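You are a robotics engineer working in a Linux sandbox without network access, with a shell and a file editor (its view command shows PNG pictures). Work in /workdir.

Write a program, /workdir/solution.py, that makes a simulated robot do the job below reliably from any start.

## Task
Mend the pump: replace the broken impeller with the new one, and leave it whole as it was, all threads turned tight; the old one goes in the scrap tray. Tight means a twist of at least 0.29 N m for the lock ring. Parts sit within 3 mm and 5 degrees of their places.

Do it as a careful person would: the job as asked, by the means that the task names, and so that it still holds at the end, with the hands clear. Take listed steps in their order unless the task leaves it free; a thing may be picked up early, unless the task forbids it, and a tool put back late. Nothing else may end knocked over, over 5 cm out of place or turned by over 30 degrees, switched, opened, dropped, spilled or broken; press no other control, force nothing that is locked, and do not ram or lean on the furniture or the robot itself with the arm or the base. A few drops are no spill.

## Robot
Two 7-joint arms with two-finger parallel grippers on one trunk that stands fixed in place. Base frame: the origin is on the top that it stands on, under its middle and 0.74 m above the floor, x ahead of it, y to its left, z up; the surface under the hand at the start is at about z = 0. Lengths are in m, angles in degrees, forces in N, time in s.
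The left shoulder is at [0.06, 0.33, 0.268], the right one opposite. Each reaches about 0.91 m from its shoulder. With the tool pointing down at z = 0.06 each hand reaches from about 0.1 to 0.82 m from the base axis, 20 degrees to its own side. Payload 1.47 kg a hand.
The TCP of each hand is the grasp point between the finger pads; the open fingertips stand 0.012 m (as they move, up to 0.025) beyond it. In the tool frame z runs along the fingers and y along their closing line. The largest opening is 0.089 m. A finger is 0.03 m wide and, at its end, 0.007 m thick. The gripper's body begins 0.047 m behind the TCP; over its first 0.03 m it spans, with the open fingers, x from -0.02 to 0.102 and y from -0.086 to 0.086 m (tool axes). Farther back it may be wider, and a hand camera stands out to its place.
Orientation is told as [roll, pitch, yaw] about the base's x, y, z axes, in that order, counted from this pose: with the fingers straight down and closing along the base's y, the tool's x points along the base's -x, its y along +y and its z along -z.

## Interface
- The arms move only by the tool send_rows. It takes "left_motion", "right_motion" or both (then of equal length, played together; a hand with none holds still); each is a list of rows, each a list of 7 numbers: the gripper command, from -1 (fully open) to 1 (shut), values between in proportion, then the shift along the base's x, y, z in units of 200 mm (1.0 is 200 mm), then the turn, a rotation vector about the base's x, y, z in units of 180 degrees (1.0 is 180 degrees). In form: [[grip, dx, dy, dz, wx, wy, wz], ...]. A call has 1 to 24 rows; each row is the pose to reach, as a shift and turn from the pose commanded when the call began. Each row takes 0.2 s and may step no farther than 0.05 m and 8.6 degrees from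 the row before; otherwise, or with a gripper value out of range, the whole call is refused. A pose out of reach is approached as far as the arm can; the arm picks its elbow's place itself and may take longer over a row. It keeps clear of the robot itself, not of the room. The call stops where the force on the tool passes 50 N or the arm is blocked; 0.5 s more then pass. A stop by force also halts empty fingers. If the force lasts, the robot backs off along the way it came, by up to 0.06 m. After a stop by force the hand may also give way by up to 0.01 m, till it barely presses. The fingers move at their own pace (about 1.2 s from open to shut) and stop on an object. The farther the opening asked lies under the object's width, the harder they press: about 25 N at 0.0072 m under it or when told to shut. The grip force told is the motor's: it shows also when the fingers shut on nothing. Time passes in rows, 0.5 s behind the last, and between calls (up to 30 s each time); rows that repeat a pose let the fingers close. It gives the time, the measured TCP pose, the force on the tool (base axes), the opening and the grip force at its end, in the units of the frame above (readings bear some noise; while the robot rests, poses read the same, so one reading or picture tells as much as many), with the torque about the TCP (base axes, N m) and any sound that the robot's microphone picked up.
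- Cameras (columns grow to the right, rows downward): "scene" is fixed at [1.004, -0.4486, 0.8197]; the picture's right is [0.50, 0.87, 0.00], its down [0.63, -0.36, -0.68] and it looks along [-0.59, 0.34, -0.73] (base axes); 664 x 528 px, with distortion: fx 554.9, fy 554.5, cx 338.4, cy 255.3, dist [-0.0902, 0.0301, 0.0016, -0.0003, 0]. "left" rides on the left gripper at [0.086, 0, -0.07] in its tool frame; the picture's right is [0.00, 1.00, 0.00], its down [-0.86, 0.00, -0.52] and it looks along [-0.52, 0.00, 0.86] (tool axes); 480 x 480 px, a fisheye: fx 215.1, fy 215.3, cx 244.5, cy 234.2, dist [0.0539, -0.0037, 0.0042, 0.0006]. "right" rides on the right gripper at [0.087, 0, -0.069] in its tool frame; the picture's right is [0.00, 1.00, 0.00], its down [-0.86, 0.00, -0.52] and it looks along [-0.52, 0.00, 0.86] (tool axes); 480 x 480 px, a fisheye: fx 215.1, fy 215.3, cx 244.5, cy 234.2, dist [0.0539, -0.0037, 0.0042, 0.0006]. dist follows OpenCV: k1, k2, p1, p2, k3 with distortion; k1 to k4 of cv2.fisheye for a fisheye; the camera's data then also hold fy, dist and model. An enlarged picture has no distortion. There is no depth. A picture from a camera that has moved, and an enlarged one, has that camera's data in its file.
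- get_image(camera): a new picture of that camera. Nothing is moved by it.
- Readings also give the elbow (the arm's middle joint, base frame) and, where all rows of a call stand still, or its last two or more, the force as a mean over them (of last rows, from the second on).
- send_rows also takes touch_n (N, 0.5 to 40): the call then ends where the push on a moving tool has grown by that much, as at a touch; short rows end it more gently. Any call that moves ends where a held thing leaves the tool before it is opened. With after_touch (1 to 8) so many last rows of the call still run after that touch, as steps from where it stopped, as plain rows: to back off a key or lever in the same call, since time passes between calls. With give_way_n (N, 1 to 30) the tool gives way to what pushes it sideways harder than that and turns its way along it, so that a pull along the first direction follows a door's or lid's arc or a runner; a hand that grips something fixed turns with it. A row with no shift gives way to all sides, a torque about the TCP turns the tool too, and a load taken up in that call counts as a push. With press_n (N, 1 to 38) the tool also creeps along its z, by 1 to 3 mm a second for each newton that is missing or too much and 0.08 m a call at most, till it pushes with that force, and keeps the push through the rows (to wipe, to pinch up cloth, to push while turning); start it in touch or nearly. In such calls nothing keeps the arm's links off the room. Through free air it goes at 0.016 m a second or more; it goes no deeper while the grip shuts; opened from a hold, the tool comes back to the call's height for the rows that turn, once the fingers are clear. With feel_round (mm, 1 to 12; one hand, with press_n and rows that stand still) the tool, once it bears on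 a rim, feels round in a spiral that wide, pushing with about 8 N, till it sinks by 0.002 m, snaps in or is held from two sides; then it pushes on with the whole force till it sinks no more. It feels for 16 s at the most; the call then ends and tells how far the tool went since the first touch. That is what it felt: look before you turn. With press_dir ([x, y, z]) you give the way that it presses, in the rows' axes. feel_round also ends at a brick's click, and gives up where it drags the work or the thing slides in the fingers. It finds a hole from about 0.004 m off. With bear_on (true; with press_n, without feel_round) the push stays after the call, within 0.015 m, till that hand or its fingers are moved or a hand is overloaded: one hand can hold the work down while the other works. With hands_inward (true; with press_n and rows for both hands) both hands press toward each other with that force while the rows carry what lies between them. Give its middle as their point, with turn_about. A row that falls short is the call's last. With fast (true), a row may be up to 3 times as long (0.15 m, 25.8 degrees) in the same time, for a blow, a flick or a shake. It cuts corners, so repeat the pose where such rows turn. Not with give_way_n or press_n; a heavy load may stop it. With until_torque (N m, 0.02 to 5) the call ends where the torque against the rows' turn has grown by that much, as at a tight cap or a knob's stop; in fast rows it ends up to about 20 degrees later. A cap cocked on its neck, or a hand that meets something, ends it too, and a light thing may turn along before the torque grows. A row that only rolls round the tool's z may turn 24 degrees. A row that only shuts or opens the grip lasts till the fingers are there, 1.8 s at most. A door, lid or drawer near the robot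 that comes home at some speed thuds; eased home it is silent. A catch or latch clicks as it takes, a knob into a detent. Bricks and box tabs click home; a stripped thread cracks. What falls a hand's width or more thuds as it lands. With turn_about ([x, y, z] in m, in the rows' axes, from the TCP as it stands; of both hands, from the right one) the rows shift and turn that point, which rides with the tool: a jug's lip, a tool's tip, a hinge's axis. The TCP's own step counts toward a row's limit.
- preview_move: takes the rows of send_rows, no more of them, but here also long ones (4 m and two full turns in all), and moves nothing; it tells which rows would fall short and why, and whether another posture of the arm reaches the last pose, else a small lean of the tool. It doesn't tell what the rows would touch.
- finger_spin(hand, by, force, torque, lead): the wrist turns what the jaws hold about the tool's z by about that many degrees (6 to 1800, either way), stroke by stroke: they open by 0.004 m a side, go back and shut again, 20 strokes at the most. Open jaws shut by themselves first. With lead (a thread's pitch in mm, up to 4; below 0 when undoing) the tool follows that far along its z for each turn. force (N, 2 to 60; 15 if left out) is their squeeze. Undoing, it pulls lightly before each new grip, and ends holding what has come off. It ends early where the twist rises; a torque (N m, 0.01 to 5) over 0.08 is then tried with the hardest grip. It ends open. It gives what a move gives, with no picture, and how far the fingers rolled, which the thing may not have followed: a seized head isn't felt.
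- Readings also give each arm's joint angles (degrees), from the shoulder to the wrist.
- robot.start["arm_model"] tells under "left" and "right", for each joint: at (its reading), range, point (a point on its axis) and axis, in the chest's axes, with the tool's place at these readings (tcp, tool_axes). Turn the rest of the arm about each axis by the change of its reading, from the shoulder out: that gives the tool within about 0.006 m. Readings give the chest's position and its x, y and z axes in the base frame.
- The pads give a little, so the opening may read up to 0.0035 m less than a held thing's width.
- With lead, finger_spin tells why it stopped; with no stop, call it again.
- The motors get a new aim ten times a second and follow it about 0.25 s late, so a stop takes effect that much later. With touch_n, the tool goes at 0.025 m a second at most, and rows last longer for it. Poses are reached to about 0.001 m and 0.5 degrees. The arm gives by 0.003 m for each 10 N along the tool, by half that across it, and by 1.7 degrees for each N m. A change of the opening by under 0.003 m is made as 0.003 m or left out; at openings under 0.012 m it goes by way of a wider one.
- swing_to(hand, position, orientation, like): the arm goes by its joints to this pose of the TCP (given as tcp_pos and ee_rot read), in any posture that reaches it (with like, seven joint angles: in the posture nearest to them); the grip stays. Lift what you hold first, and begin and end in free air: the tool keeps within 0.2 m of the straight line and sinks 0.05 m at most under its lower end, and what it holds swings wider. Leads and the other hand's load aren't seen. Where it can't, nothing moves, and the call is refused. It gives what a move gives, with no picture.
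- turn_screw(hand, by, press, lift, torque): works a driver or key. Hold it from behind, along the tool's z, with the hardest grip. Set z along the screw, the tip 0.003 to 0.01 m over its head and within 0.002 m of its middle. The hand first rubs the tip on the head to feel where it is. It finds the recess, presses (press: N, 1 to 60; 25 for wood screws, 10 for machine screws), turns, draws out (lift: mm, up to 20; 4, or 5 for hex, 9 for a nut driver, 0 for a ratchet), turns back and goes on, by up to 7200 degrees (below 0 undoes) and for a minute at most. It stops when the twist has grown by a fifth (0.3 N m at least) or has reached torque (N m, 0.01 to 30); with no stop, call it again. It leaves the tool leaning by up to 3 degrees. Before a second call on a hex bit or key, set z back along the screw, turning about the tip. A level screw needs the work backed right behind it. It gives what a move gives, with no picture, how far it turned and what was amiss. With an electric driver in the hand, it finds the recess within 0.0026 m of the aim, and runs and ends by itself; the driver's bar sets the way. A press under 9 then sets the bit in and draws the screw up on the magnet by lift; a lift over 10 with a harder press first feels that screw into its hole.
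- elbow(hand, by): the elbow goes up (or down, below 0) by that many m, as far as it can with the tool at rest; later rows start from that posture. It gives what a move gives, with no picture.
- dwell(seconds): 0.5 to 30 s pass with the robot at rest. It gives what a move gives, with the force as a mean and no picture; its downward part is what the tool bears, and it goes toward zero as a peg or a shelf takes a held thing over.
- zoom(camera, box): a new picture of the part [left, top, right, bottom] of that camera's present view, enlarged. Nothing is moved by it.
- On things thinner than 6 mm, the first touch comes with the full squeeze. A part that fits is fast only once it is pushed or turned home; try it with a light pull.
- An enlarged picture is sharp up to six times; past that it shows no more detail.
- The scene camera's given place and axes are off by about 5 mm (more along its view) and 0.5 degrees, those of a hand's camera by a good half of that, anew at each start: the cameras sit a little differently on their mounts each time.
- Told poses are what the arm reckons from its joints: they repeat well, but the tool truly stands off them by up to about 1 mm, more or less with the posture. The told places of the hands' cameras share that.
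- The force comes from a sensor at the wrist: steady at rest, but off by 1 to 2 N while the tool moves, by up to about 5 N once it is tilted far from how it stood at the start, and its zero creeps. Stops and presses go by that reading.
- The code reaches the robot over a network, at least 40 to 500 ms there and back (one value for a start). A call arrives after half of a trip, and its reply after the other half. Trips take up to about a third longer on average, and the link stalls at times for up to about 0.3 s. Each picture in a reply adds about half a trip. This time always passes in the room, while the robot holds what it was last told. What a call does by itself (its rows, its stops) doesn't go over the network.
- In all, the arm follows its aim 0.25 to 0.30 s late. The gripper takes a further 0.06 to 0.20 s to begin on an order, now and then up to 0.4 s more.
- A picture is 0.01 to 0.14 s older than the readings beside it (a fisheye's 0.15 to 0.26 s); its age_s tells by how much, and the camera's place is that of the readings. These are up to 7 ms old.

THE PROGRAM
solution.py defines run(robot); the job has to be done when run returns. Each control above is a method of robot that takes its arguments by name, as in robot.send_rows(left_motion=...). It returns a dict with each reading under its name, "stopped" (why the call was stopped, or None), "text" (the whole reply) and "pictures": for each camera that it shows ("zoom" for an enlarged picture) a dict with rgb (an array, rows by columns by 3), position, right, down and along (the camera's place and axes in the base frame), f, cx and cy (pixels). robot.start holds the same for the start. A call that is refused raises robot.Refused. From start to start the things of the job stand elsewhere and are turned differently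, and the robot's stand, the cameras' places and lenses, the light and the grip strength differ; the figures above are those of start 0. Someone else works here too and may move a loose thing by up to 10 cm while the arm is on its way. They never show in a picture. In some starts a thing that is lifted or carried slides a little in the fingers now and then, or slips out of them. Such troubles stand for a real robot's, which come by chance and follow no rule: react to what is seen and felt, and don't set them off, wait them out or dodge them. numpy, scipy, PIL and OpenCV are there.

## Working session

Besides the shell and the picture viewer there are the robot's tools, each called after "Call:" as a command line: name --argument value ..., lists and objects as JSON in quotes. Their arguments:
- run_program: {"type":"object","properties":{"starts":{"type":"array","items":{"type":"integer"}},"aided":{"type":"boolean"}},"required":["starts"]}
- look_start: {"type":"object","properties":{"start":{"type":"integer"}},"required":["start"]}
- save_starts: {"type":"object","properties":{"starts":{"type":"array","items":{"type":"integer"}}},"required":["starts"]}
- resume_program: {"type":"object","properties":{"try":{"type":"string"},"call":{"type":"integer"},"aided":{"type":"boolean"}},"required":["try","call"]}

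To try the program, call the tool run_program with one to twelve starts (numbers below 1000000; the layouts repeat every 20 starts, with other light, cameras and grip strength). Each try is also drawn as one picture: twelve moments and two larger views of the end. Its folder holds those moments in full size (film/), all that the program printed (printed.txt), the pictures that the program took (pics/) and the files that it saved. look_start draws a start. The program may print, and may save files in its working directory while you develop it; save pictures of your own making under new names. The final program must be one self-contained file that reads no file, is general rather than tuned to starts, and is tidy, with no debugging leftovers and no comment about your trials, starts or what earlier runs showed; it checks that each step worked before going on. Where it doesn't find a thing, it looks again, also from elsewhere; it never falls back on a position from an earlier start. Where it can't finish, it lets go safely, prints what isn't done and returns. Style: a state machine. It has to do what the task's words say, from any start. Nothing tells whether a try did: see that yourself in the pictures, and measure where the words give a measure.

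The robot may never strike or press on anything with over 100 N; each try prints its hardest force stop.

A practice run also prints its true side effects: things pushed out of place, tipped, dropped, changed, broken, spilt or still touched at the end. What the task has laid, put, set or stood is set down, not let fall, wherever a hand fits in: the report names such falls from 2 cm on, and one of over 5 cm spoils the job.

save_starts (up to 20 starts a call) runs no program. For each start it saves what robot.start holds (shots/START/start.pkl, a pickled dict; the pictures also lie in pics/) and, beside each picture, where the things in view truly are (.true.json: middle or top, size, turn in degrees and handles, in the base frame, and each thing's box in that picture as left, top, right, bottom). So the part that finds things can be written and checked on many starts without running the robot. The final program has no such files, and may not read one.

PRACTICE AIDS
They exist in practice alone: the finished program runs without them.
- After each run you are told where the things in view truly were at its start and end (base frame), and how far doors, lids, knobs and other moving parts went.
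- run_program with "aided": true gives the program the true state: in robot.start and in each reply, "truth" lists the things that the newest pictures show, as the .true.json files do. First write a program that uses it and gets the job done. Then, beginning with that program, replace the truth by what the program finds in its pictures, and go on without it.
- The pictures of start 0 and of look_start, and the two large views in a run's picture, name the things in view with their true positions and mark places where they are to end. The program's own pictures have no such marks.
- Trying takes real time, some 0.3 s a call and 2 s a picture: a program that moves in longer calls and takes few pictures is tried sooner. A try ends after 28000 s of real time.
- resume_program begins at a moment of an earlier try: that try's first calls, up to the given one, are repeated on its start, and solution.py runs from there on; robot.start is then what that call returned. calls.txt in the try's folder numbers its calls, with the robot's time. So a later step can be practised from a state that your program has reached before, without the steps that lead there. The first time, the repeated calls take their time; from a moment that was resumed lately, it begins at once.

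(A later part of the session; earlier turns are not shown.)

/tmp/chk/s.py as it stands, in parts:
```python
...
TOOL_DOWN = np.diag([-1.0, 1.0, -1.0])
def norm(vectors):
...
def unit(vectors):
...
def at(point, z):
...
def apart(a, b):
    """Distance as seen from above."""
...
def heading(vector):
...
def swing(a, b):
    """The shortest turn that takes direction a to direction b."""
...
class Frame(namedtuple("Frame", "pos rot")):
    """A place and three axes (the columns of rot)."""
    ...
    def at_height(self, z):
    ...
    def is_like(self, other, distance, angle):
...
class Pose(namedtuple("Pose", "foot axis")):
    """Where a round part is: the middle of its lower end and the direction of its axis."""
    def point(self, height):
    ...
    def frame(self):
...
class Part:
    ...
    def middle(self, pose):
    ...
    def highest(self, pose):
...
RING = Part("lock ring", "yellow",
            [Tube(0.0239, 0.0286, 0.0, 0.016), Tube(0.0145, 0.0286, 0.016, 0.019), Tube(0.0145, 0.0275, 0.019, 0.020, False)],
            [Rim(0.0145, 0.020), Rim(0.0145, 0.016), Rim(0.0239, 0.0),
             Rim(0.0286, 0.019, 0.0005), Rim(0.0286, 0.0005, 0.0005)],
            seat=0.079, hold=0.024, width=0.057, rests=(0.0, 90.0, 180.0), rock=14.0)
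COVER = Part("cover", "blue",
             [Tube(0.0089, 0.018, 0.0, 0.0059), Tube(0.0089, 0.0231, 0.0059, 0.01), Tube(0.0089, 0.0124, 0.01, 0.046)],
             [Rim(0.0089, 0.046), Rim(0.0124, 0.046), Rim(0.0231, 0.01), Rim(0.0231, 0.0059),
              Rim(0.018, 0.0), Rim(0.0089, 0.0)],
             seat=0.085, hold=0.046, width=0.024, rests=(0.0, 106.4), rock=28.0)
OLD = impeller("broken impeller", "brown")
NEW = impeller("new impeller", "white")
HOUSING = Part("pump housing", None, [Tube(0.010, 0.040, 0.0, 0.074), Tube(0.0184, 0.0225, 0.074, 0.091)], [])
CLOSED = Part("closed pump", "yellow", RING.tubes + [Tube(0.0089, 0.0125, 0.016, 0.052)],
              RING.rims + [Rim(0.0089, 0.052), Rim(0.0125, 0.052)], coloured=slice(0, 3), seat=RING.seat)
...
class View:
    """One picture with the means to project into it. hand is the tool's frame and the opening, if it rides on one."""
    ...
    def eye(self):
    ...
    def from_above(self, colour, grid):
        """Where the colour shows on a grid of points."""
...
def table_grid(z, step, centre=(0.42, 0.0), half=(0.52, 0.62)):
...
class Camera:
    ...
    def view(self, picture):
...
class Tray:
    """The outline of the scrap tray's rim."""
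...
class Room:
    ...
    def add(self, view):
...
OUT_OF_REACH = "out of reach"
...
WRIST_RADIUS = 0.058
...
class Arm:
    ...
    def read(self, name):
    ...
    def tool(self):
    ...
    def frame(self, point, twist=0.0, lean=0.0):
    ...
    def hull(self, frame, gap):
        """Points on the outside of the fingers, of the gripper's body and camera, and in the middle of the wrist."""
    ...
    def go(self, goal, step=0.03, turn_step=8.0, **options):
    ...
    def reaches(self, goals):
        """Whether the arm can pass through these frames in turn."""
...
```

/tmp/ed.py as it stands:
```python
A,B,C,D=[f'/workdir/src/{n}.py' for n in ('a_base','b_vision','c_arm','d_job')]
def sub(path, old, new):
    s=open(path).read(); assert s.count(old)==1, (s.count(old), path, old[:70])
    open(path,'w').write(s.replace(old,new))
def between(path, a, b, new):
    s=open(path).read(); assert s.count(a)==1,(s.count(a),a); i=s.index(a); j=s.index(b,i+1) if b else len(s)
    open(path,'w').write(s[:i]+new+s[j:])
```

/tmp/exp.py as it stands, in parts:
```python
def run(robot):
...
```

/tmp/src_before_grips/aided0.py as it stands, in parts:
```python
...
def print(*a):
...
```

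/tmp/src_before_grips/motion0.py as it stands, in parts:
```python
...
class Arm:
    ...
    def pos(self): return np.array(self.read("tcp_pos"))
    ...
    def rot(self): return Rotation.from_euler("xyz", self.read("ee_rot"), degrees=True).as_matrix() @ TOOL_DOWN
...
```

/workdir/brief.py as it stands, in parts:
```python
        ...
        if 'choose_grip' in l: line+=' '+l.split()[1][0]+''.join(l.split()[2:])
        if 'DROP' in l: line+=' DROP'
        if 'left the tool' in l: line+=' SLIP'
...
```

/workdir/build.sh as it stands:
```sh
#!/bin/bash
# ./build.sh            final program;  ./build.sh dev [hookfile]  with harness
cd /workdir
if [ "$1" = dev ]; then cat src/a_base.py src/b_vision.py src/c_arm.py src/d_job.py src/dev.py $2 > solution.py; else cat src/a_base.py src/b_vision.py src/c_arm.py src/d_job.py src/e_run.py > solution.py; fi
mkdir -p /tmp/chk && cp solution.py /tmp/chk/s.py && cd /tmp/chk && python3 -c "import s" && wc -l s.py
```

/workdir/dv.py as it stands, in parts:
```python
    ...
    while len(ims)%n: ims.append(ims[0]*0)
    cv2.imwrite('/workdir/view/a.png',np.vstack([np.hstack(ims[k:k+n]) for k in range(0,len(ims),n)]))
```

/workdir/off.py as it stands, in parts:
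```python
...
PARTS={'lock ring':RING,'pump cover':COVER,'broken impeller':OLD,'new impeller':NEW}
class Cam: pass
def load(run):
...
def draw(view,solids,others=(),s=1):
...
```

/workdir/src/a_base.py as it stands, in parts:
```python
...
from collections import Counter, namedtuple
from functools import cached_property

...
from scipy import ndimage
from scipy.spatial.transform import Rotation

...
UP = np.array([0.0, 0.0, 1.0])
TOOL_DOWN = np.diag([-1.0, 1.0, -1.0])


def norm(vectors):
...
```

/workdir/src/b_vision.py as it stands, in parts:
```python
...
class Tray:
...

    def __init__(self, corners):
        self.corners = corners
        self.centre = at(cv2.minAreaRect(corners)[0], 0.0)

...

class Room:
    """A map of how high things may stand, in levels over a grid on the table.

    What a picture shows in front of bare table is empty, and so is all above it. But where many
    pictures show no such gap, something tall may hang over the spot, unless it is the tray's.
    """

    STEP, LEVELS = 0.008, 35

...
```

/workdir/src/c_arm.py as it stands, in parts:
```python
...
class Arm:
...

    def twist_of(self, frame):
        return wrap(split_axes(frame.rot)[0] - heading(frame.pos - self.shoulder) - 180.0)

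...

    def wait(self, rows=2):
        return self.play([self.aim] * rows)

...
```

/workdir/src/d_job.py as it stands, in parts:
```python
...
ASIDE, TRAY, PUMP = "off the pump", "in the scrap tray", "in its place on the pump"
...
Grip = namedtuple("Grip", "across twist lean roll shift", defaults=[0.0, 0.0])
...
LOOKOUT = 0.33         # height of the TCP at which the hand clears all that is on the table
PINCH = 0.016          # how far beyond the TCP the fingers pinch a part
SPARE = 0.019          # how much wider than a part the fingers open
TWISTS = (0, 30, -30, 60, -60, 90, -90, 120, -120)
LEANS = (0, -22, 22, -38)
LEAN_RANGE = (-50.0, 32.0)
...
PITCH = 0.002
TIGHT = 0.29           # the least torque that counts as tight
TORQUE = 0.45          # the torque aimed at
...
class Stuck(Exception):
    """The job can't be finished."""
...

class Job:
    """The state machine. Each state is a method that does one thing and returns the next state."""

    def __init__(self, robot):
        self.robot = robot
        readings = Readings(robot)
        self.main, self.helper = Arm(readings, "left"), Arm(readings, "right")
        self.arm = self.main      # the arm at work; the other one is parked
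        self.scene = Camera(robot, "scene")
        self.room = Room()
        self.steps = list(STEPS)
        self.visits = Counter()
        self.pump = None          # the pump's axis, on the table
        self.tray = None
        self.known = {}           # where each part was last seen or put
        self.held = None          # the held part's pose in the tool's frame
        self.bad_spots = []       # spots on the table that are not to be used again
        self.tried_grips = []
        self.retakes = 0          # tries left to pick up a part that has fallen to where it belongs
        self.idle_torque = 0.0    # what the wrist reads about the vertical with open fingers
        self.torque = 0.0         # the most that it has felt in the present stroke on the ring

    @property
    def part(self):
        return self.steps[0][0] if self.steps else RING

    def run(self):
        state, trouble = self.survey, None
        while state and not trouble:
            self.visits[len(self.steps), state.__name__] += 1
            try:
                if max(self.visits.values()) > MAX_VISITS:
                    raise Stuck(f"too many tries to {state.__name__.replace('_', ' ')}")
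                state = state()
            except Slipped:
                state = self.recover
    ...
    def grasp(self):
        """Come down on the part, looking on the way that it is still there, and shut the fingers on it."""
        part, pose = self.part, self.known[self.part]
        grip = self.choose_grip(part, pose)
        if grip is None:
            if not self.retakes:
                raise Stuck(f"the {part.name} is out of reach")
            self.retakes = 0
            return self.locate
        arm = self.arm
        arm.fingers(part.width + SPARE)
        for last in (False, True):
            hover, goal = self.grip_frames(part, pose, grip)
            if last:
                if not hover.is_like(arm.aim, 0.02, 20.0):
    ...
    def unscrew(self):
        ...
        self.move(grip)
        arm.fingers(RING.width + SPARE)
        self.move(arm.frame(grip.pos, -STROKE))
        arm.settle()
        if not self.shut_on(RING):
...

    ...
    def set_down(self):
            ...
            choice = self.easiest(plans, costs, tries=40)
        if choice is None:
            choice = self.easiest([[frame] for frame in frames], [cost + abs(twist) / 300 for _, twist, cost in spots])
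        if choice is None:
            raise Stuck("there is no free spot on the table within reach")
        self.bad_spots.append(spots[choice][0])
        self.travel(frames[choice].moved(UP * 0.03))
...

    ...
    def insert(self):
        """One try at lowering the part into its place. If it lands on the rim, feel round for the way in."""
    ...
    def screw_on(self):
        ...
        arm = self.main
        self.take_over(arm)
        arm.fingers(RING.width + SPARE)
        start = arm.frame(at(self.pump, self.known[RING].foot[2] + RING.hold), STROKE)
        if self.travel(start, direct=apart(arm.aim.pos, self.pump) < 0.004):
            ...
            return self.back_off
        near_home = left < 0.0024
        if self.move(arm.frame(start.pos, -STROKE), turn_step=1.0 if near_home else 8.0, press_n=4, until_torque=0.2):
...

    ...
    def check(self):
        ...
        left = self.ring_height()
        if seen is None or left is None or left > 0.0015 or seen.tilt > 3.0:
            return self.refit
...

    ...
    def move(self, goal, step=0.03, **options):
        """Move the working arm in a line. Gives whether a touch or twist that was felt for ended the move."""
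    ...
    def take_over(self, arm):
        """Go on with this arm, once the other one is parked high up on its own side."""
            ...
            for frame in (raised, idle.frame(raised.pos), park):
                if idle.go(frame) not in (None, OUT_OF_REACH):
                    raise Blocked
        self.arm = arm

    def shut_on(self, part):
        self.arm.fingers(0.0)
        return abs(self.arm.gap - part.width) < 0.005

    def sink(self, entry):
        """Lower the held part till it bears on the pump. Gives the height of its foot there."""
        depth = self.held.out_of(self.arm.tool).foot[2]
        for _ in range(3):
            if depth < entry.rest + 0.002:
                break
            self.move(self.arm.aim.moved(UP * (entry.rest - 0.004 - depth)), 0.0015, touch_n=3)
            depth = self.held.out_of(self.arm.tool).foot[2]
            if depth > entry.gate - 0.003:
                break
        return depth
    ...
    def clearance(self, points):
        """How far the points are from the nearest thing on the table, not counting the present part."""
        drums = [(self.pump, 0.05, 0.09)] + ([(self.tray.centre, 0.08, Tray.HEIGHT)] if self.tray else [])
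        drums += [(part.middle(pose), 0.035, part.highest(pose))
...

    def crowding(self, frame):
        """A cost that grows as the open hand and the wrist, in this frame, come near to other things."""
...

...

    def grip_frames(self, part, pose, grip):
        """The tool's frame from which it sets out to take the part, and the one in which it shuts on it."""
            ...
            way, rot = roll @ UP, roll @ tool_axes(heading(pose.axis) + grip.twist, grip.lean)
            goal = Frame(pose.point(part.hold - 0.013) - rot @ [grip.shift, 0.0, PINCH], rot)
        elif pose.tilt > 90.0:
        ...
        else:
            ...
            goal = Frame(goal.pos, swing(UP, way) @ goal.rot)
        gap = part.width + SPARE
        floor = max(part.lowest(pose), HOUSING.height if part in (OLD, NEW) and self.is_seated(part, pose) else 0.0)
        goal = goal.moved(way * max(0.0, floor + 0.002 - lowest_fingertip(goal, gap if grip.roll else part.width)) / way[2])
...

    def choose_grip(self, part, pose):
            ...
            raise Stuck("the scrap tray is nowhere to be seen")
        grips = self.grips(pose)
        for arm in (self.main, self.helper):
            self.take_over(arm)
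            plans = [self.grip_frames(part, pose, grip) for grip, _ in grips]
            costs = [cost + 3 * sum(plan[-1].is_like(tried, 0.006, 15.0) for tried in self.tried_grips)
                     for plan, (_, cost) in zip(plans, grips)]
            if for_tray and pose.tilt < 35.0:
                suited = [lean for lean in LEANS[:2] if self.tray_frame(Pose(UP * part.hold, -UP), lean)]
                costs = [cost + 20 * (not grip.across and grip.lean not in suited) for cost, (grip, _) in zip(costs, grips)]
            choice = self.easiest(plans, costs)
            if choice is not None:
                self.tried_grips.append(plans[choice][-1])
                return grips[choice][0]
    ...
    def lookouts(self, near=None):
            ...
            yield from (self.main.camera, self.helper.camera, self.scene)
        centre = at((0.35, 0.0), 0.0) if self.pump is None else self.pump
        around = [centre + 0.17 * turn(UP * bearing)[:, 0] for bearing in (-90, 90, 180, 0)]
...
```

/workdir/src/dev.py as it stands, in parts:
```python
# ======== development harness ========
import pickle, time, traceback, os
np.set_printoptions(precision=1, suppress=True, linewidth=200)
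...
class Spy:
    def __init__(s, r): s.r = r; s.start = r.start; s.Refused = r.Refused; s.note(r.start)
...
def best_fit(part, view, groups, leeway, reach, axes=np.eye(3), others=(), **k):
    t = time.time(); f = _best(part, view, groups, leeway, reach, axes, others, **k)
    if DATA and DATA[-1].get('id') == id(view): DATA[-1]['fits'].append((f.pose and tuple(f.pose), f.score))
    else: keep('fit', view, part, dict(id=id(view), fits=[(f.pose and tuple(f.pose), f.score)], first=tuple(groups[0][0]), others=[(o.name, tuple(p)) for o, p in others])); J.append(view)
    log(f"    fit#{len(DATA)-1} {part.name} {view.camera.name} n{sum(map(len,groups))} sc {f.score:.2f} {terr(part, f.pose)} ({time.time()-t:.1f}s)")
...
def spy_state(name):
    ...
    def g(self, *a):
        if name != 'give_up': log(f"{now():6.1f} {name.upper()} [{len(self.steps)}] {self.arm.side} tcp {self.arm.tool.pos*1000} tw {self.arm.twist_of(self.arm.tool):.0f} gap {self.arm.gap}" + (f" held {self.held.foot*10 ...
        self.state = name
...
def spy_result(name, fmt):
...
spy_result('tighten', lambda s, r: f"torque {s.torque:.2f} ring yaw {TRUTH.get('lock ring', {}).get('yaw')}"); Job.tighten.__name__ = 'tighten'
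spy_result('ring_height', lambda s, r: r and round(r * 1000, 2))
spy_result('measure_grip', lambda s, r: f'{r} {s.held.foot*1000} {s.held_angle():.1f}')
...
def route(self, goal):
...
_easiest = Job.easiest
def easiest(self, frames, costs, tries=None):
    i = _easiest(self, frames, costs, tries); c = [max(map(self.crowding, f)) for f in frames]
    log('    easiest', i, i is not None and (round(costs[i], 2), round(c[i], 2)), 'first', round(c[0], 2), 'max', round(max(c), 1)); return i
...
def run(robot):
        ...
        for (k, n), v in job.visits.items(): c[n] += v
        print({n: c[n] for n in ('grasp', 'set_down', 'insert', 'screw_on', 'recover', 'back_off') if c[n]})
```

```bash
cd /workdir && cp -r src /tmp/src_before_unwind && cat > /tmp/e40.py <<'EOF'
import sys; sys.path.insert(0,'/tmp')
from ed import *
# --- arm: posture
sub(C, '''    def twist_of(self, frame):''', '''    @property
    def is_wound_up(self):
        """Whether far turns have left the upper arm rolled far out of its usual posture."""
        return abs(self.read("joint angles")[2]) > 55.0

    def twist_of(self, frame):''')
sub(C, '''    def wait(self, rows=2):''', '''    def swing(self, goal):
        """Go to a frame by the joints, ending in the usual posture, with the elbow up."""
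        angles = Rotation.from_matrix(goal.rot @ TOOL_DOWN).as_euler("xyz", degrees=True)
        posture = [-self.sense * heading(goal.pos - self.shoulder), 0.0, 0.0, 80.0, 0.0, 80.0, 0.0]
        self.readings.latest = self.robot.swing_to(hand=self.side, position=goal.pos.tolist(),
                                                   orientation=angles.tolist(), like=posture)
        self.aim = self.tool

    def wait(self, rows=2):''')
sub(D, '''                if idle.go(frame) not in (None, OUT_OF_REACH):
                    raise Blocked
        self.arm = arm
''', '''                if idle.go(frame) not in (None, OUT_OF_REACH):
                    raise Blocked
        self.arm = arm
        if arm.is_wound_up:
            self.unwind()

    def unwind(self):
        """Bring the hand high over the table, as far as it can go, and there swing the arm into its usual posture."""
        arm = self.arm
        home = arm.frame(at(arm.shoulder + 0.46 * unit(TABLE_MIDDLE - arm.shoulder), SWING))
        with suppress(Blocked):
            self.move(arm.aim.at_height(max(arm.aim.pos[2], SWING)))
        if arm.aim.pos[2] > LOOKOUT:
            with suppress(Blocked):
                self.move(home)
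            with suppress(self.robot.Refused):
                arm.swing(home)
''')
sub(A, 'from functools import cached_property', 'from contextlib import suppress\nfrom functools import cached_property')
sub(A, 'TOOL_DOWN = np.diag([-1.0, 1.0, -1.0])\n', 'TOOL_DOWN = np.diag([-1.0, 1.0, -1.0])\nTABLE_MIDDLE = np.array([0.4, 0.0, 0.0])\n')
sub(D, "PINCH = 0.016 ", "SWING = 0.42           # height of the TCP at which the arm may change its posture\nPINCH = 0.016 ")
sub(D, "centre = at((0.35, 0.0), 0.0) if self.pump is None else self.pump", "centre = TABLE_MIDDLE if self.pump is None else self.pump")
sub(D, '''        if choice is None:
            raise Stuck("there is no free spot on the table within reach")''', '''        if choice is None:
            if not self.arm.is_wound_up:
                raise Stuck("there is no free spot on the table within reach")
            self.unwind()
            return self.inspect''')
sub(D, '''        self.take_over(arm)
        arm.fingers(RING.width + SPARE)
        start =''', '''        arm.fingers(RING.width + SPARE)
        self.take_over(arm)
        start =''')
# --- ring tolerance
sub(D, "near_home = left < 0.0024", "near_home = left < HOME")
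sub(D, "left > 0.0015 or seen.tilt", "left > HOME or seen.tilt")
sub(D, "TIGHT = 0.29 ", "HOME = 0.0023          # the ring counts as home this near to the height that it had at first\nTIGHT = 0.29 ")
# --- grips
sub(D, "SPARE = 0.019          # how much wider than a part the fingers open\n", "SPARE = 0.019          # how much wider than a part the fingers open\nSNUG = 0.010           # the same for a part that lies or leans, often close to other things\n")
sub(D, '''class Job:
''', '''def opening(part, pose):
    """How wide the fingers are to be on their way to the part."""
    return part.width + (SPARE if pose.tilt < 10.0 else SNUG)


class Job:
''')
sub(D, '''        arm = self.arm
        arm.fingers(part.width + SPARE)
        for last''', '''        arm = self.arm
        arm.fingers(opening(part, pose))
        for last''')
between(D, '    def crowding(self, frame):', '    def grip_frames', '''    def crowding(self, frame, gap):
        """A cost that grows as the hand and the wrist, in this frame, come near to other things."""
        fingers, body, wrist = self.arm.hull(frame, gap)
        hand_lack = np.maximum(1 - self.clearance(np.vstack([fingers, body])) / 0.025, 0.0)
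        wrist_lack = np.maximum(1 - (self.clearance(wrist) - WRIST_RADIUS) / 0.03, 0.0)
        overlap = np.maximum(hand_lack - 1, 0.0).sum()
        grounded = body[:, 2].min() < 0.005
        return 0.4 * hand_lack @ hand_lack + 4 * (overlap + wrist_lack @ wrist_lack) + 100 * grounded

    def easiest(self, plans, costs, tries=None, gap=None):
        """The index of the cheapest plan (frames to go to in turn) within reach, counting in how crowded it is."""
        gap = gap or self.part.width + SPARE
        totals = [cost + max(self.crowding(frame, gap) for frame in plan) for plan, cost in zip(plans, costs)]
        for index in np.argsort(totals)[:tries]:
            first, *rest = plans[index]
            if self.arm.reaches(self.route(first) + rest):
                return index
        return None

    def grips(self, pose):
        """The ways to take the present part in this pose, each with its cost."""
        if pose.tilt > 160.0:
            return [(Grip(False, twist, LEAN_RANGE[0]), abs(twist) / 300) for twist in TWISTS]
        along = [(Grip(False, twist, lean), abs(twist) / 300 + abs(lean) / 7) for lean in LEANS for twist in TWISTS]
        ways = [(0, 0, 2.5), (180, 0, 3.0), (0, -22, 4.0), (180, -22, 4.0), (0, 22, 4.0), (180, 22, 4.0)]
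        if pose.tilt > 35.0:
            along, ways = [], [(0, LEAN_RANGE[0], 5.0 if self.steps[0][1] == TRAY else 0.0)] + ways
        shifts = (0.0, 0.009, -0.004 if pose.tilt > 50.0 else -0.009)
        across = [(Grip(True, twist, lean, roll, shift), cost + abs(roll) / 10 + 200 * abs(shift))
                  for twist, lean, cost in ways for roll in (0, 25, -25) for shift in shifts]
        return along + across if pose.tilt > 10.0 else along

''')
sub(D, "goal = Frame(pose.point(part.hold - 0.013) - rot @ [grip.shift, 0.0, PINCH], rot)",
       "pinch = pose.point(part.hold - 0.013) + grip.shift * unit(at(pose.axis, 0.0))\n            goal = Frame(pinch - PINCH * rot[:, 2], rot)")
sub(D, '''        gap = part.width + SPARE
        floor = max(''', '''        gap = opening(part, pose)
        floor = max(''')
sub(D, '''            costs = [cost + 3 * sum(plan[-1].is_like(tried, 0.006, 15.0) for tried in self.tried_grips)
                     for plan, (_, cost) in zip(plans, grips)]
''', '''            costs = [cost + sum(np.equal(grip, other).sum() + 2 * (grip == other) for other in tried)
                     for grip, cost in grips]
''')
sub(D, '''        grips = self.grips(pose)
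        for arm in''', '''        grips, place = self.grips(pose), part.middle(pose)
        tried = [grip for grip, where in self.tried_grips if norm(where - place) < 0.02]
        for arm in''')
sub(D, '''            choice = self.easiest(plans, costs)
            if choice is not None:
                self.tried_grips.append(plans[choice][-1])''', '''            choice = self.easiest(plans, costs, gap=opening(part, pose))
            if choice is not None:
                self.tried_grips.append((grips[choice][0], place))''')
sub(D, "        self.tried_grips = []\n", "        self.tried_grips = []     # grips, each with the place where it was tried\n")
# --- tray
between(B, '    def __init__(self, corners):', 'class Room:', '''    def __init__(self, points):
        self.hull = ConvexHull(points[:, :2])
        self.centre = at(cv2.minAreaRect(points[:, :2].astype(np.float32))[0], 0.0)

    @classmethod
    def seen_in(cls, view):
        step = 0.003
        grid = table_grid(cls.HEIGHT, step)
        red = (view.from_above("red", grid) > 0.5).astype(np.uint8)
        count, labels = cv2.connectedComponents(cv2.dilate(red, np.ones((15, 15), np.uint8)))
        patches = sorted((grid[(labels == label) & (red > 0)] for label in range(1, count)), key=len, reverse=True)
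        trays = (cls(patch) for patch in patches if len(patch) * step ** 2 > 0.35 * cls.AREA)
        return next((tray for tray in trays if 0.6 < tray.hull.volume / cls.AREA < 1.7), None)

    def depth(self, points):
        """How far inside the rim the points lie, as seen from above."""
        sides = self.hull.equations
        return -(points[..., :2] @ sides[:, :2].T + sides[:, 2]).max(axis=-1)


''')
sub(A, 'from scipy.spatial.transform', 'from scipy.spatial import ConvexHull\nfrom scipy.spatial.transform')
between(D, '        drums = [(self.pump, 0.05, 0.09)]', '    def crowding', '''        things = [(apart(points, self.pump) - 0.05, 0.09)]
        things += [(apart(points, part.middle(pose)) - 0.035, part.highest(pose))
                   for part, pose in self.known.items() if part is not self.part]
        if self.tray:
            things.append((-self.tray.depth(points), Tray.HEIGHT))
        distances = [np.maximum(aside, points[..., 2] - top) for aside, top in things]
        return np.min([self.room.clearance(points), *distances], axis=0)

''')
# --- dev
P='/workdir/src/dev.py'
sub(P, "others=[(o.name, tuple(p)) for o, p in others])); J.append(view)", "others=[(o.name, tuple(p)) for o, p in others])); J[1:] = [view]")
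sub(P, "if DATA and DATA[-1].get('id') == id(view):", "if DATA and J[-1] is view:")
sub(P, '''def easiest(self, frames, costs, tries=None):
    i = _easiest(self, frames, costs, tries); c = [max(map(self.crowding, f)) for f in frames]''', '''def easiest(self, frames, costs, tries=None, gap=None):
    i = _easiest(self, frames, costs, tries, gap); c = [max(self.crowding(x, gap or self.part.width + SPARE) for x in f) for f in frames]''')
sub(P, '''gap {self.arm.gap}" +''', '''gap {self.arm.gap} j {self.arm.read('joint angles').round().astype(int).tolist()}" +''')
sub(P, "spy_result('ring_height',", "spy_result('unwind', lambda s, r: f\"UNWOUND {s.arm.side} {s.arm.tool.pos*1000} {s.arm.read('joint angles')}\")\nspy_result('ring_height',")
sub(P, "if c[n]})", "if c[n]}, 'MB', resource.getrusage(0).ru_maxrss // 1024, 'cpu', round(time.process_time()))")
sub(P, "import pickle, time,", "import resource, pickle, time,")
sub('/workdir/brief.py', "        if 'DROP' in l:", "        if 'UNWOUND' in l: line+=' UNWIND'\n        if 'DROP' in l:")
EOF
python3 /tmp/e40.py && ./build.sh dev && grep -n "corners" src/*.py | head; ls /tmp/res_*; sed -n 595,610p runs/027_start0/calls.txt | cut -c1-200
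```

```text
1619 s.py
src/d_job.py:46:    corners = [(x, side * (gap / 2 + 0.007), fingertip(gap)) for x in (-0.015, 0.015) for side in (-1, 1)]
src/d_job.py:47:    return frame.world(np.array(corners))[:, 2].min()
/tmp/res_base.pkl
595 1009.0 s send_rows
596 1010.9 s send_rows
597 1013.2 s send_rows
598 1015.1 s send_rows
599 1017.4 s send_rows
600 1018.6 s send_rows
601 1018.9 s zoom
602 1019.8 s preview_move
603 1020.1 s preview_move
604 1020.5 s preview_move
605 1020.8 s preview_move
606 1021.2 s preview_move
607 1021.6 s preview_move
608 1022.0 s preview_move
609 1022.3 s preview_move
610 1022.6 s preview_move
```

```bash
cd /workdir && cat off.py; cat > /tmp/bv.py <<'EOF'
"""bv.py NAME k...   or  NAME wrong PARTNAME n : draw bench results"""
import sys; sys.path.insert(0,'/workdir')
from off import *
B=pickle.load(open('/tmp/bench.pkl','rb')); R=pickle.load(open(f'/tmp/res_{sys.argv[1]}.pkl','rb'))
if isinstance(R,list): R=dict(enumerate(R))
if sys.argv[2] in('wrong','away'):
    ks=[k for k in R if sys.argv[3] in B[k]['name'] and (B[k]['lab']=='here' and not R[k][0] if sys.argv[2]=='wrong' else B[k]['lab']=='away' and B[k]['run']!='027_start1')]
    ks.sort(key=lambda k:-R[k][1]); seen=set(); out=[]
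    for k in ks:
        key=(B[k]['run'],tuple(np.round(B[k]['truth']['centre'],2)))
        if key not in seen: out.append(k); seen.add(key)
    ks=out[:int(sys.argv[4])]
else: ks=list(map(int,sys.argv[2:]))
ims=[]
for k in ks:
    d=B[k]; c=Cam(); c.error=d['error']; c.table=d['table']; p=dict(d['pic']); p['rgb']=cv2.imdecode(p['rgb'],1)[...,::-1]
    v=View(c,p,d['hand'] and (Frame(*d['hand'][0]),d['hand'][1])); part=PARTS[d['name']]
    solids=[({p.name:p for p in (RING,COVER,OLD,NEW,HOUSING,CLOSED)}[n],Pose(*q)) for n,q in d['others']]
    pose=R[k][2] and Pose(*R[k][2])
    im=cv2.resize(draw(v,[(part,pose)],solids),(400,400),interpolation=cv2.INTER_AREA)
    cv2.putText(im,f"{k} {R[k][1]:.2f}",(5,18),0,.6,(0,0,255),2); ims.append(im)
    print(k,d['run'],d['i'],d['cam'],round(R[k][1],2),pose and ((part.middle(pose)*1000).round(),round(pose.tilt)),'truth',np.array(d['truth']['centre'])*1000,d['truth']['tilt'],'was',np.round(d['was'],2),'dist',round(norm(v.eye.pos-d['truth']['centre']),2))
n=min(4,len(ims))
while len(ims)%n: ims.append(ims[0]*0)
cv2.imwrite('/workdir/view/a.png',np.vstack([np.hstack(ims[k:k+n]) for k in range(0,len(ims),n)]))
EOF
python3 /tmp/bv.py base wrong impeller 16
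```

```text
import sys,pickle,numpy as np,cv2,types
M=types.ModuleType('M'); exec(''.join(open(f'/workdir/src/{n}.py').read() for n in ('a_base','b_vision')),M.__dict__); globals().update({k:v for k,v in M.__dict__.items() if not k.startswith('__')})
from mont import mont
np.set_printoptions(precision=2,suppress=True,linewidth=170)
PARTS={'lock ring':RING,'pump cover':COVER,'broken impeller':OLD,'new impeller':NEW}
class Cam: pass
def load(run):
    D=pickle.load(open(f'/workdir/runs/{run}/data.pkl','rb')); cams={}
    for d in D:
        if d['cam'] not in cams: c=cams[d['cam']]=Cam(); c.error=np.zeros(6); c.table=d['table']
        p=dict(d['pic']); p['rgb']=cv2.imdecode(p['rgb'],1)
        d['view']=View(cams[d['cam']],p,d['hand'] and (Frame(*d['hand'][0]),d['hand'][1]))
    return D
def draw(view,solids,others=(),s=1):
    im=(255*(view.picture['rgb'][...,::-1]/255.)**.7).astype(np.uint8).copy()
    for x in solids:
        if x[1] is None: continue
        P,A,_=outline(*x,view,[*others,*(y for y in solids if y is not x)])
        if len(P)<1: continue
        o,c,_=edge_offsets(view,P,A,.0008)
        for u,oo,cc in zip(view.project(P),o,c): cv2.circle(im,tuple((u*8).round().astype(int)),10,(0,255,0) if cc>.5 and abs(oo)<1.2 else (0,0,255) if cc>.5 else (255,0,255),-1,cv2.LINE_AA,3)
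    return im
def calib(D):
    V=[d['view'] for d in D if d['tag']=='cal']; c=D[0]['pump']
    return V,calibrate(V,Pose(at(c+[.004,-.003,0],.079),UP))
348 026_start18 37 left 1.0 (array([274., 163.,  30.]), 49) truth [274. 159.  34.] 29 was [0.96 0.96] dist 0.25
380 026_start3 54 left 0.94 (array([328.,  75.,  35.]), 1) truth [340.  59.  35.] 0 was [0.   0.84] dist 0.37
148 024_start11 18 left 0.92 (array([228.,  44., 115.]), 13) truth [225.  50.  75.] 0 was [0.78 0.78] dist 0.33
142 022_start9 17 right 0.92 (array([554., -71., 116.]), 15) truth [550. -75.  75.] 0 was [0.75 0.75] dist 0.34
177 024_start14 11 left 0.85 (array([134.,  50.,  40.]), 1) truth [134.  55.  35.] 0 was [0.7 0.7] dist 0.41
28 021_start17 21 left 0.85 (array([228.,  46., 115.]), 12) truth [225.  50.  75.] 0 was [0.71 0.71] dist 0.33
581 027_start16 33 left 0.84 (array([469., 249.,  23.]), 77) truth [467. 253.  16.] 77 was [0.83 0.83] dist 0.4
32 021_start17 27 left 0.78 (array([  79., -176.,   36.]), 7) truth [  79. -176.   35.] 0 was [0.69 0.69] dist 0.12
203 024_start19 23 left 0.77 (array([313., 146.,  36.]), 14) truth [313. 146.  35.] 0 was [0.68 0.68] dist 0.16
94 022_start5 22 left 0.77 (array([219., -70.,  36.]), 13) truth [218. -72.  35.] 0 was [0.63 0.63] dist 0.17
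219 024_start5 23 left 0.77 (array([217., -70.,  33.]), 15) truth [218. -72.  35.] 0 was [0.58 0.58] dist 0.17
454 026_start5 96 left 0.76 (array([381., 522.,  35.]), 14) truth [381. 521.  35.] 0 was [0.69 0.69] dist 0.17
227 026_start0 26 right 0.76 (array([ 673., -264.,   38.]), 14) truth [ 673. -264.   35.] 0 was [0.72 0.72] dist 0.16
159 024_start12 28 right 0.76 (array([ 631., -290.,   36.]), 15) truth [ 632. -291.   35.] 0 was [0.66 0.66] dist 0.17
502 027_start1 23 left 0.74 (array([378., -29.,  36.]), 14) truth [380. -30.  35.] 0 was [0.72 0.72] dist 0.16
795 027_start9 109 right 0.73 (array([479.,  51.,  38.]), 15) truth [480.  50.  35.] 0 was [0.71 0.71] dist 0.16
```

View /workdir/view/a.png

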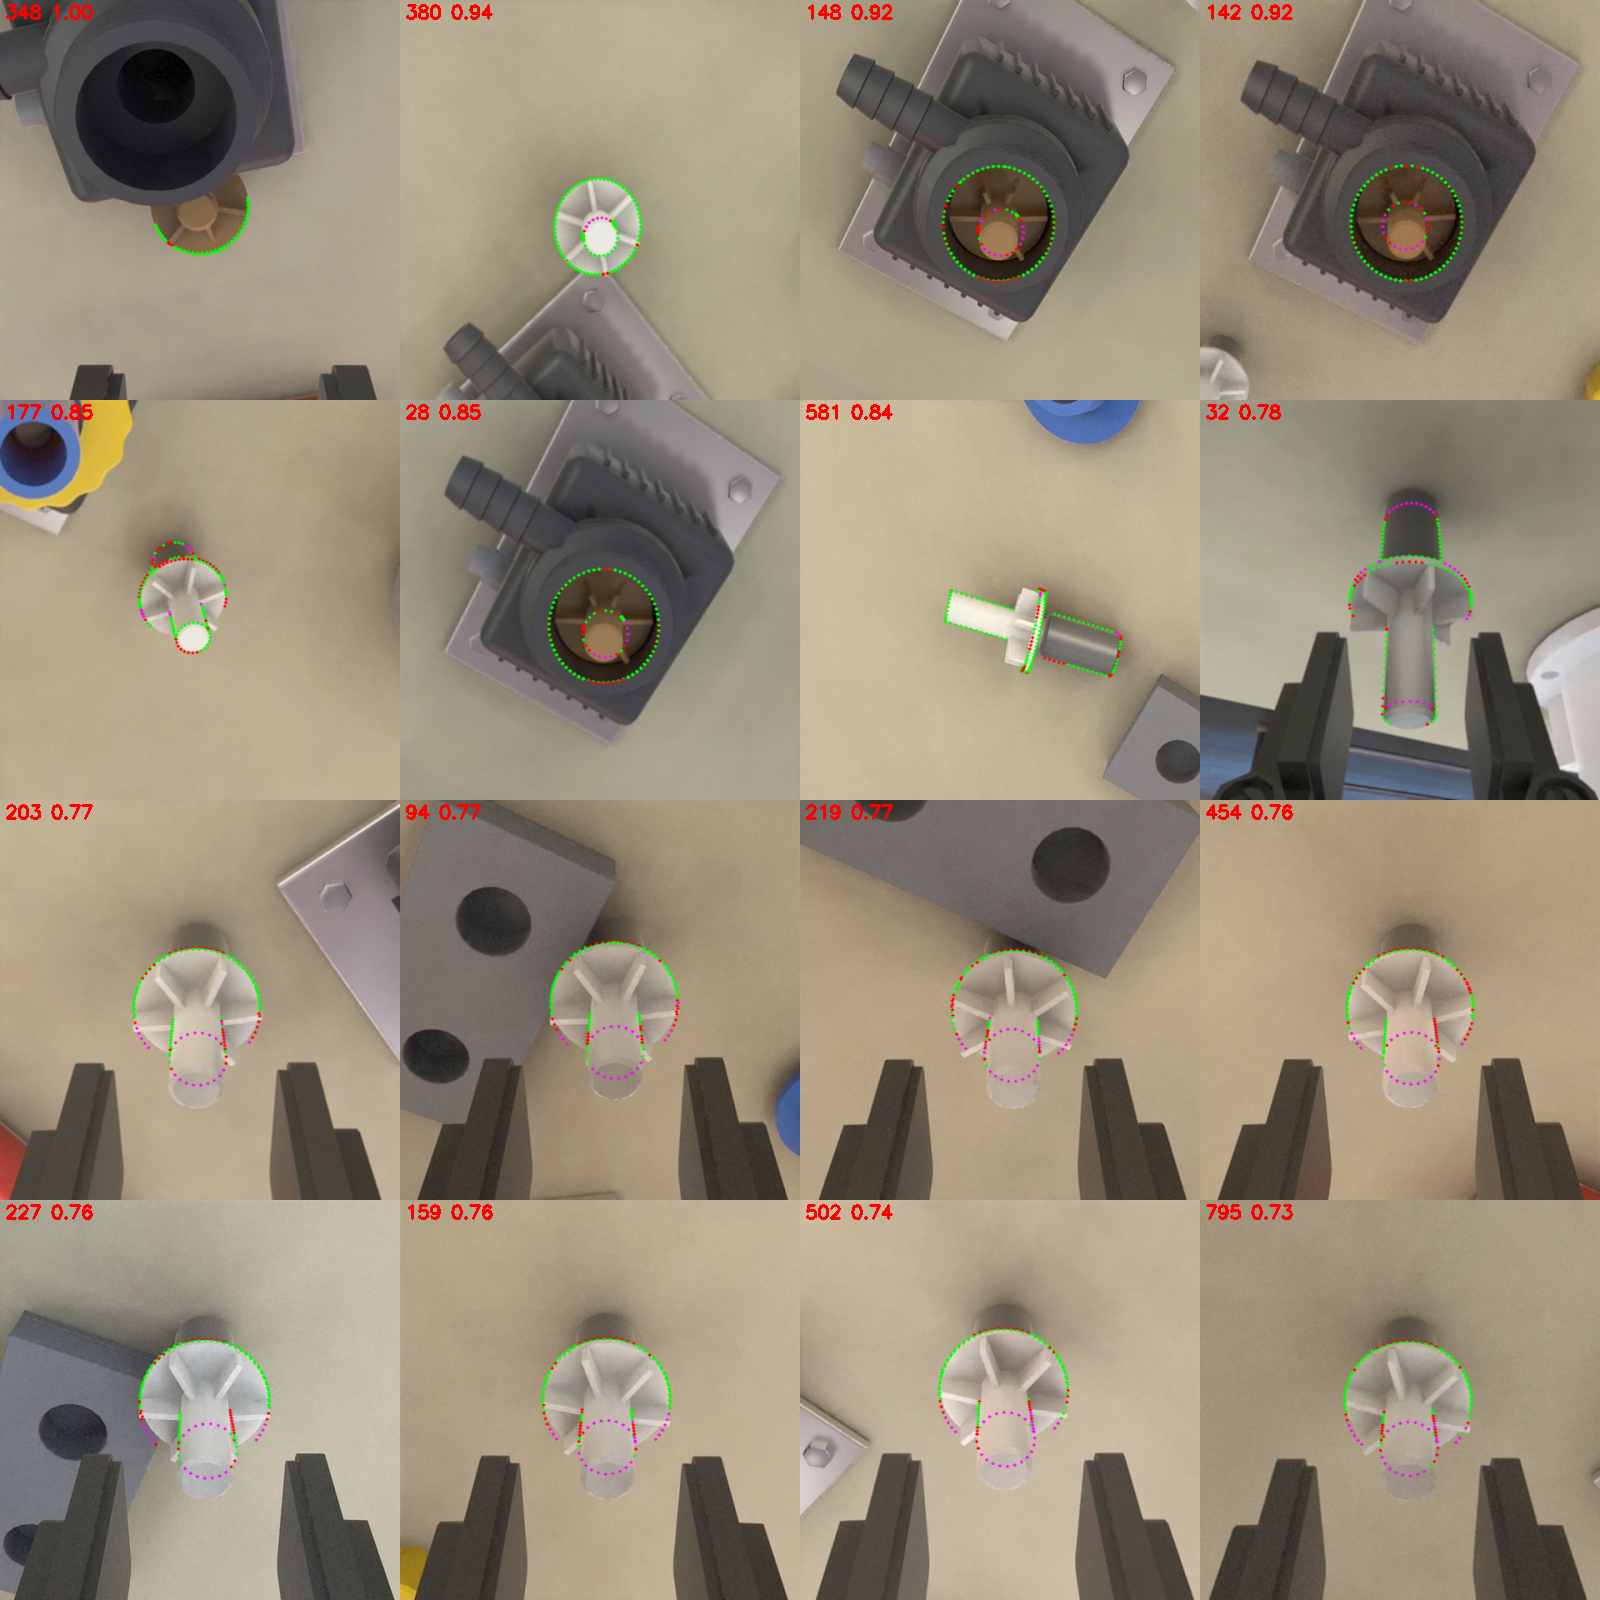

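```bash
cd /workdir && python3 /tmp/bv.py base away "" 12 && cp view/a.png view/b.png && python3 /tmp/bv.py base wrong "r" 1 >/dev/null; python3 - <<'EOF'
import subprocess,cv2,numpy as np
ims=[]
for n in ('ring','cover'):
    print(subprocess.run(['python3','/tmp/bv.py','base','wrong',n,'4'],capture_output=True,text=True,cwd='/workdir').stdout)
    im=cv2.imread('/workdir/view/a.png'); ims.append(np.pad(im,((0,0),(0,1600-im.shape[1]),(0,0))))
cv2.imwrite('/workdir/view/a.png',np.vstack([cv2.imread('/workdir/view/b.png')]+ims))
EOF
```

```text
236 026_start0 45 right 0.87 (array([430., -10.,  34.]), 0) truth [ 673. -264.   35.] 0 was [0.   0.69] dist 0.38
686 027_start2 140 left 0.85 (array([-52., -93.,  37.]), 116) truth [274.  49. 108.] 0 was [0.   0.85] dist 0.31
741 027_start9 51 right 0.69 (array([701., 125.,  25.]), 55) truth [427. -50.  16.] 77 was [0.  0.4] dist 0.28
367 026_start3 33 left 0.63 (array([257., 250.,  21.]), 56) truth [275. 150.  75.] 0 was [0.   0.43] dist 0.34
718 027_start9 23 right 0.57 (array([540., 217.,  31.]), 34) truth [ 375. -110.   16.] 77 was [0.   0.55] dist 0.41
107 022_start6 27 right 0.54 (array([696., 225.,  35.]), 13) truth [ 661. -285.   35.] 0 was [0.   0.48] dist 0.44
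646 027_start2 80 left 0.52 (array([215., 279.,  17.]), 72) truth [275.  50.  75.] 0 was [0.   0.52] dist 0.34
270 026_start1 39 left 0.52 (array([418.,  90.,  54.]), 17) truth [360. -87.  16.] 77 was [0.   0.32] dist 0.43
379 026_start3 53 left 0.51 (array([304., 124.,  36.]), 3) truth [340.  59.  35.] 0 was [0.   0.44] dist 0.37
400 026_start5 30 left 0.49 (array([377., -57.,  34.]), 77) truth [273. 199.  16.] 77 was [0.   0.65] dist 0.43
437 026_start5 71 left 0.48 (array([270.,  65.,  33.]), 34) truth [147.  20.  16.] 77 was [0.   0.31] dist 0.44
469 027_start0 21 right 0.46 (array([356., -71.,  17.]), 73) truth [422. -94.  16.] 77 was [0.   0.43] dist 0.25
353 026_start3 14 left 0.96 (array([175.,  57.,   9.]), 180) truth [192.  48.  20.] 159 was [0.   0.97] dist 0.42
576 027_start16 15 left 0.58 (array([437.,  54., 107.]), 91) truth [452.  64. 120.] 41 was [0.91 0.91] dist 0.12
247 026_start0 100 right 0.55 (array([ 432., -174.,   43.]), 93) truth [ 434. -171.   28.] 90 was [0.86 0.86] dist 0.17

136 022_start8 41 right 0.81 (array([ 536., -265.,   12.]), 106) truth [ 539. -268.   18.] 106 was [0.   0.81] dist 0.18
240 026_start0 58 right 0.0 None truth [550. -75. 108.] 0 was [0 0] dist 0.17
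674 027_start2 128 left 0.0 None truth [274.  49. 108.] 0 was [0 0] dist 0.18
```

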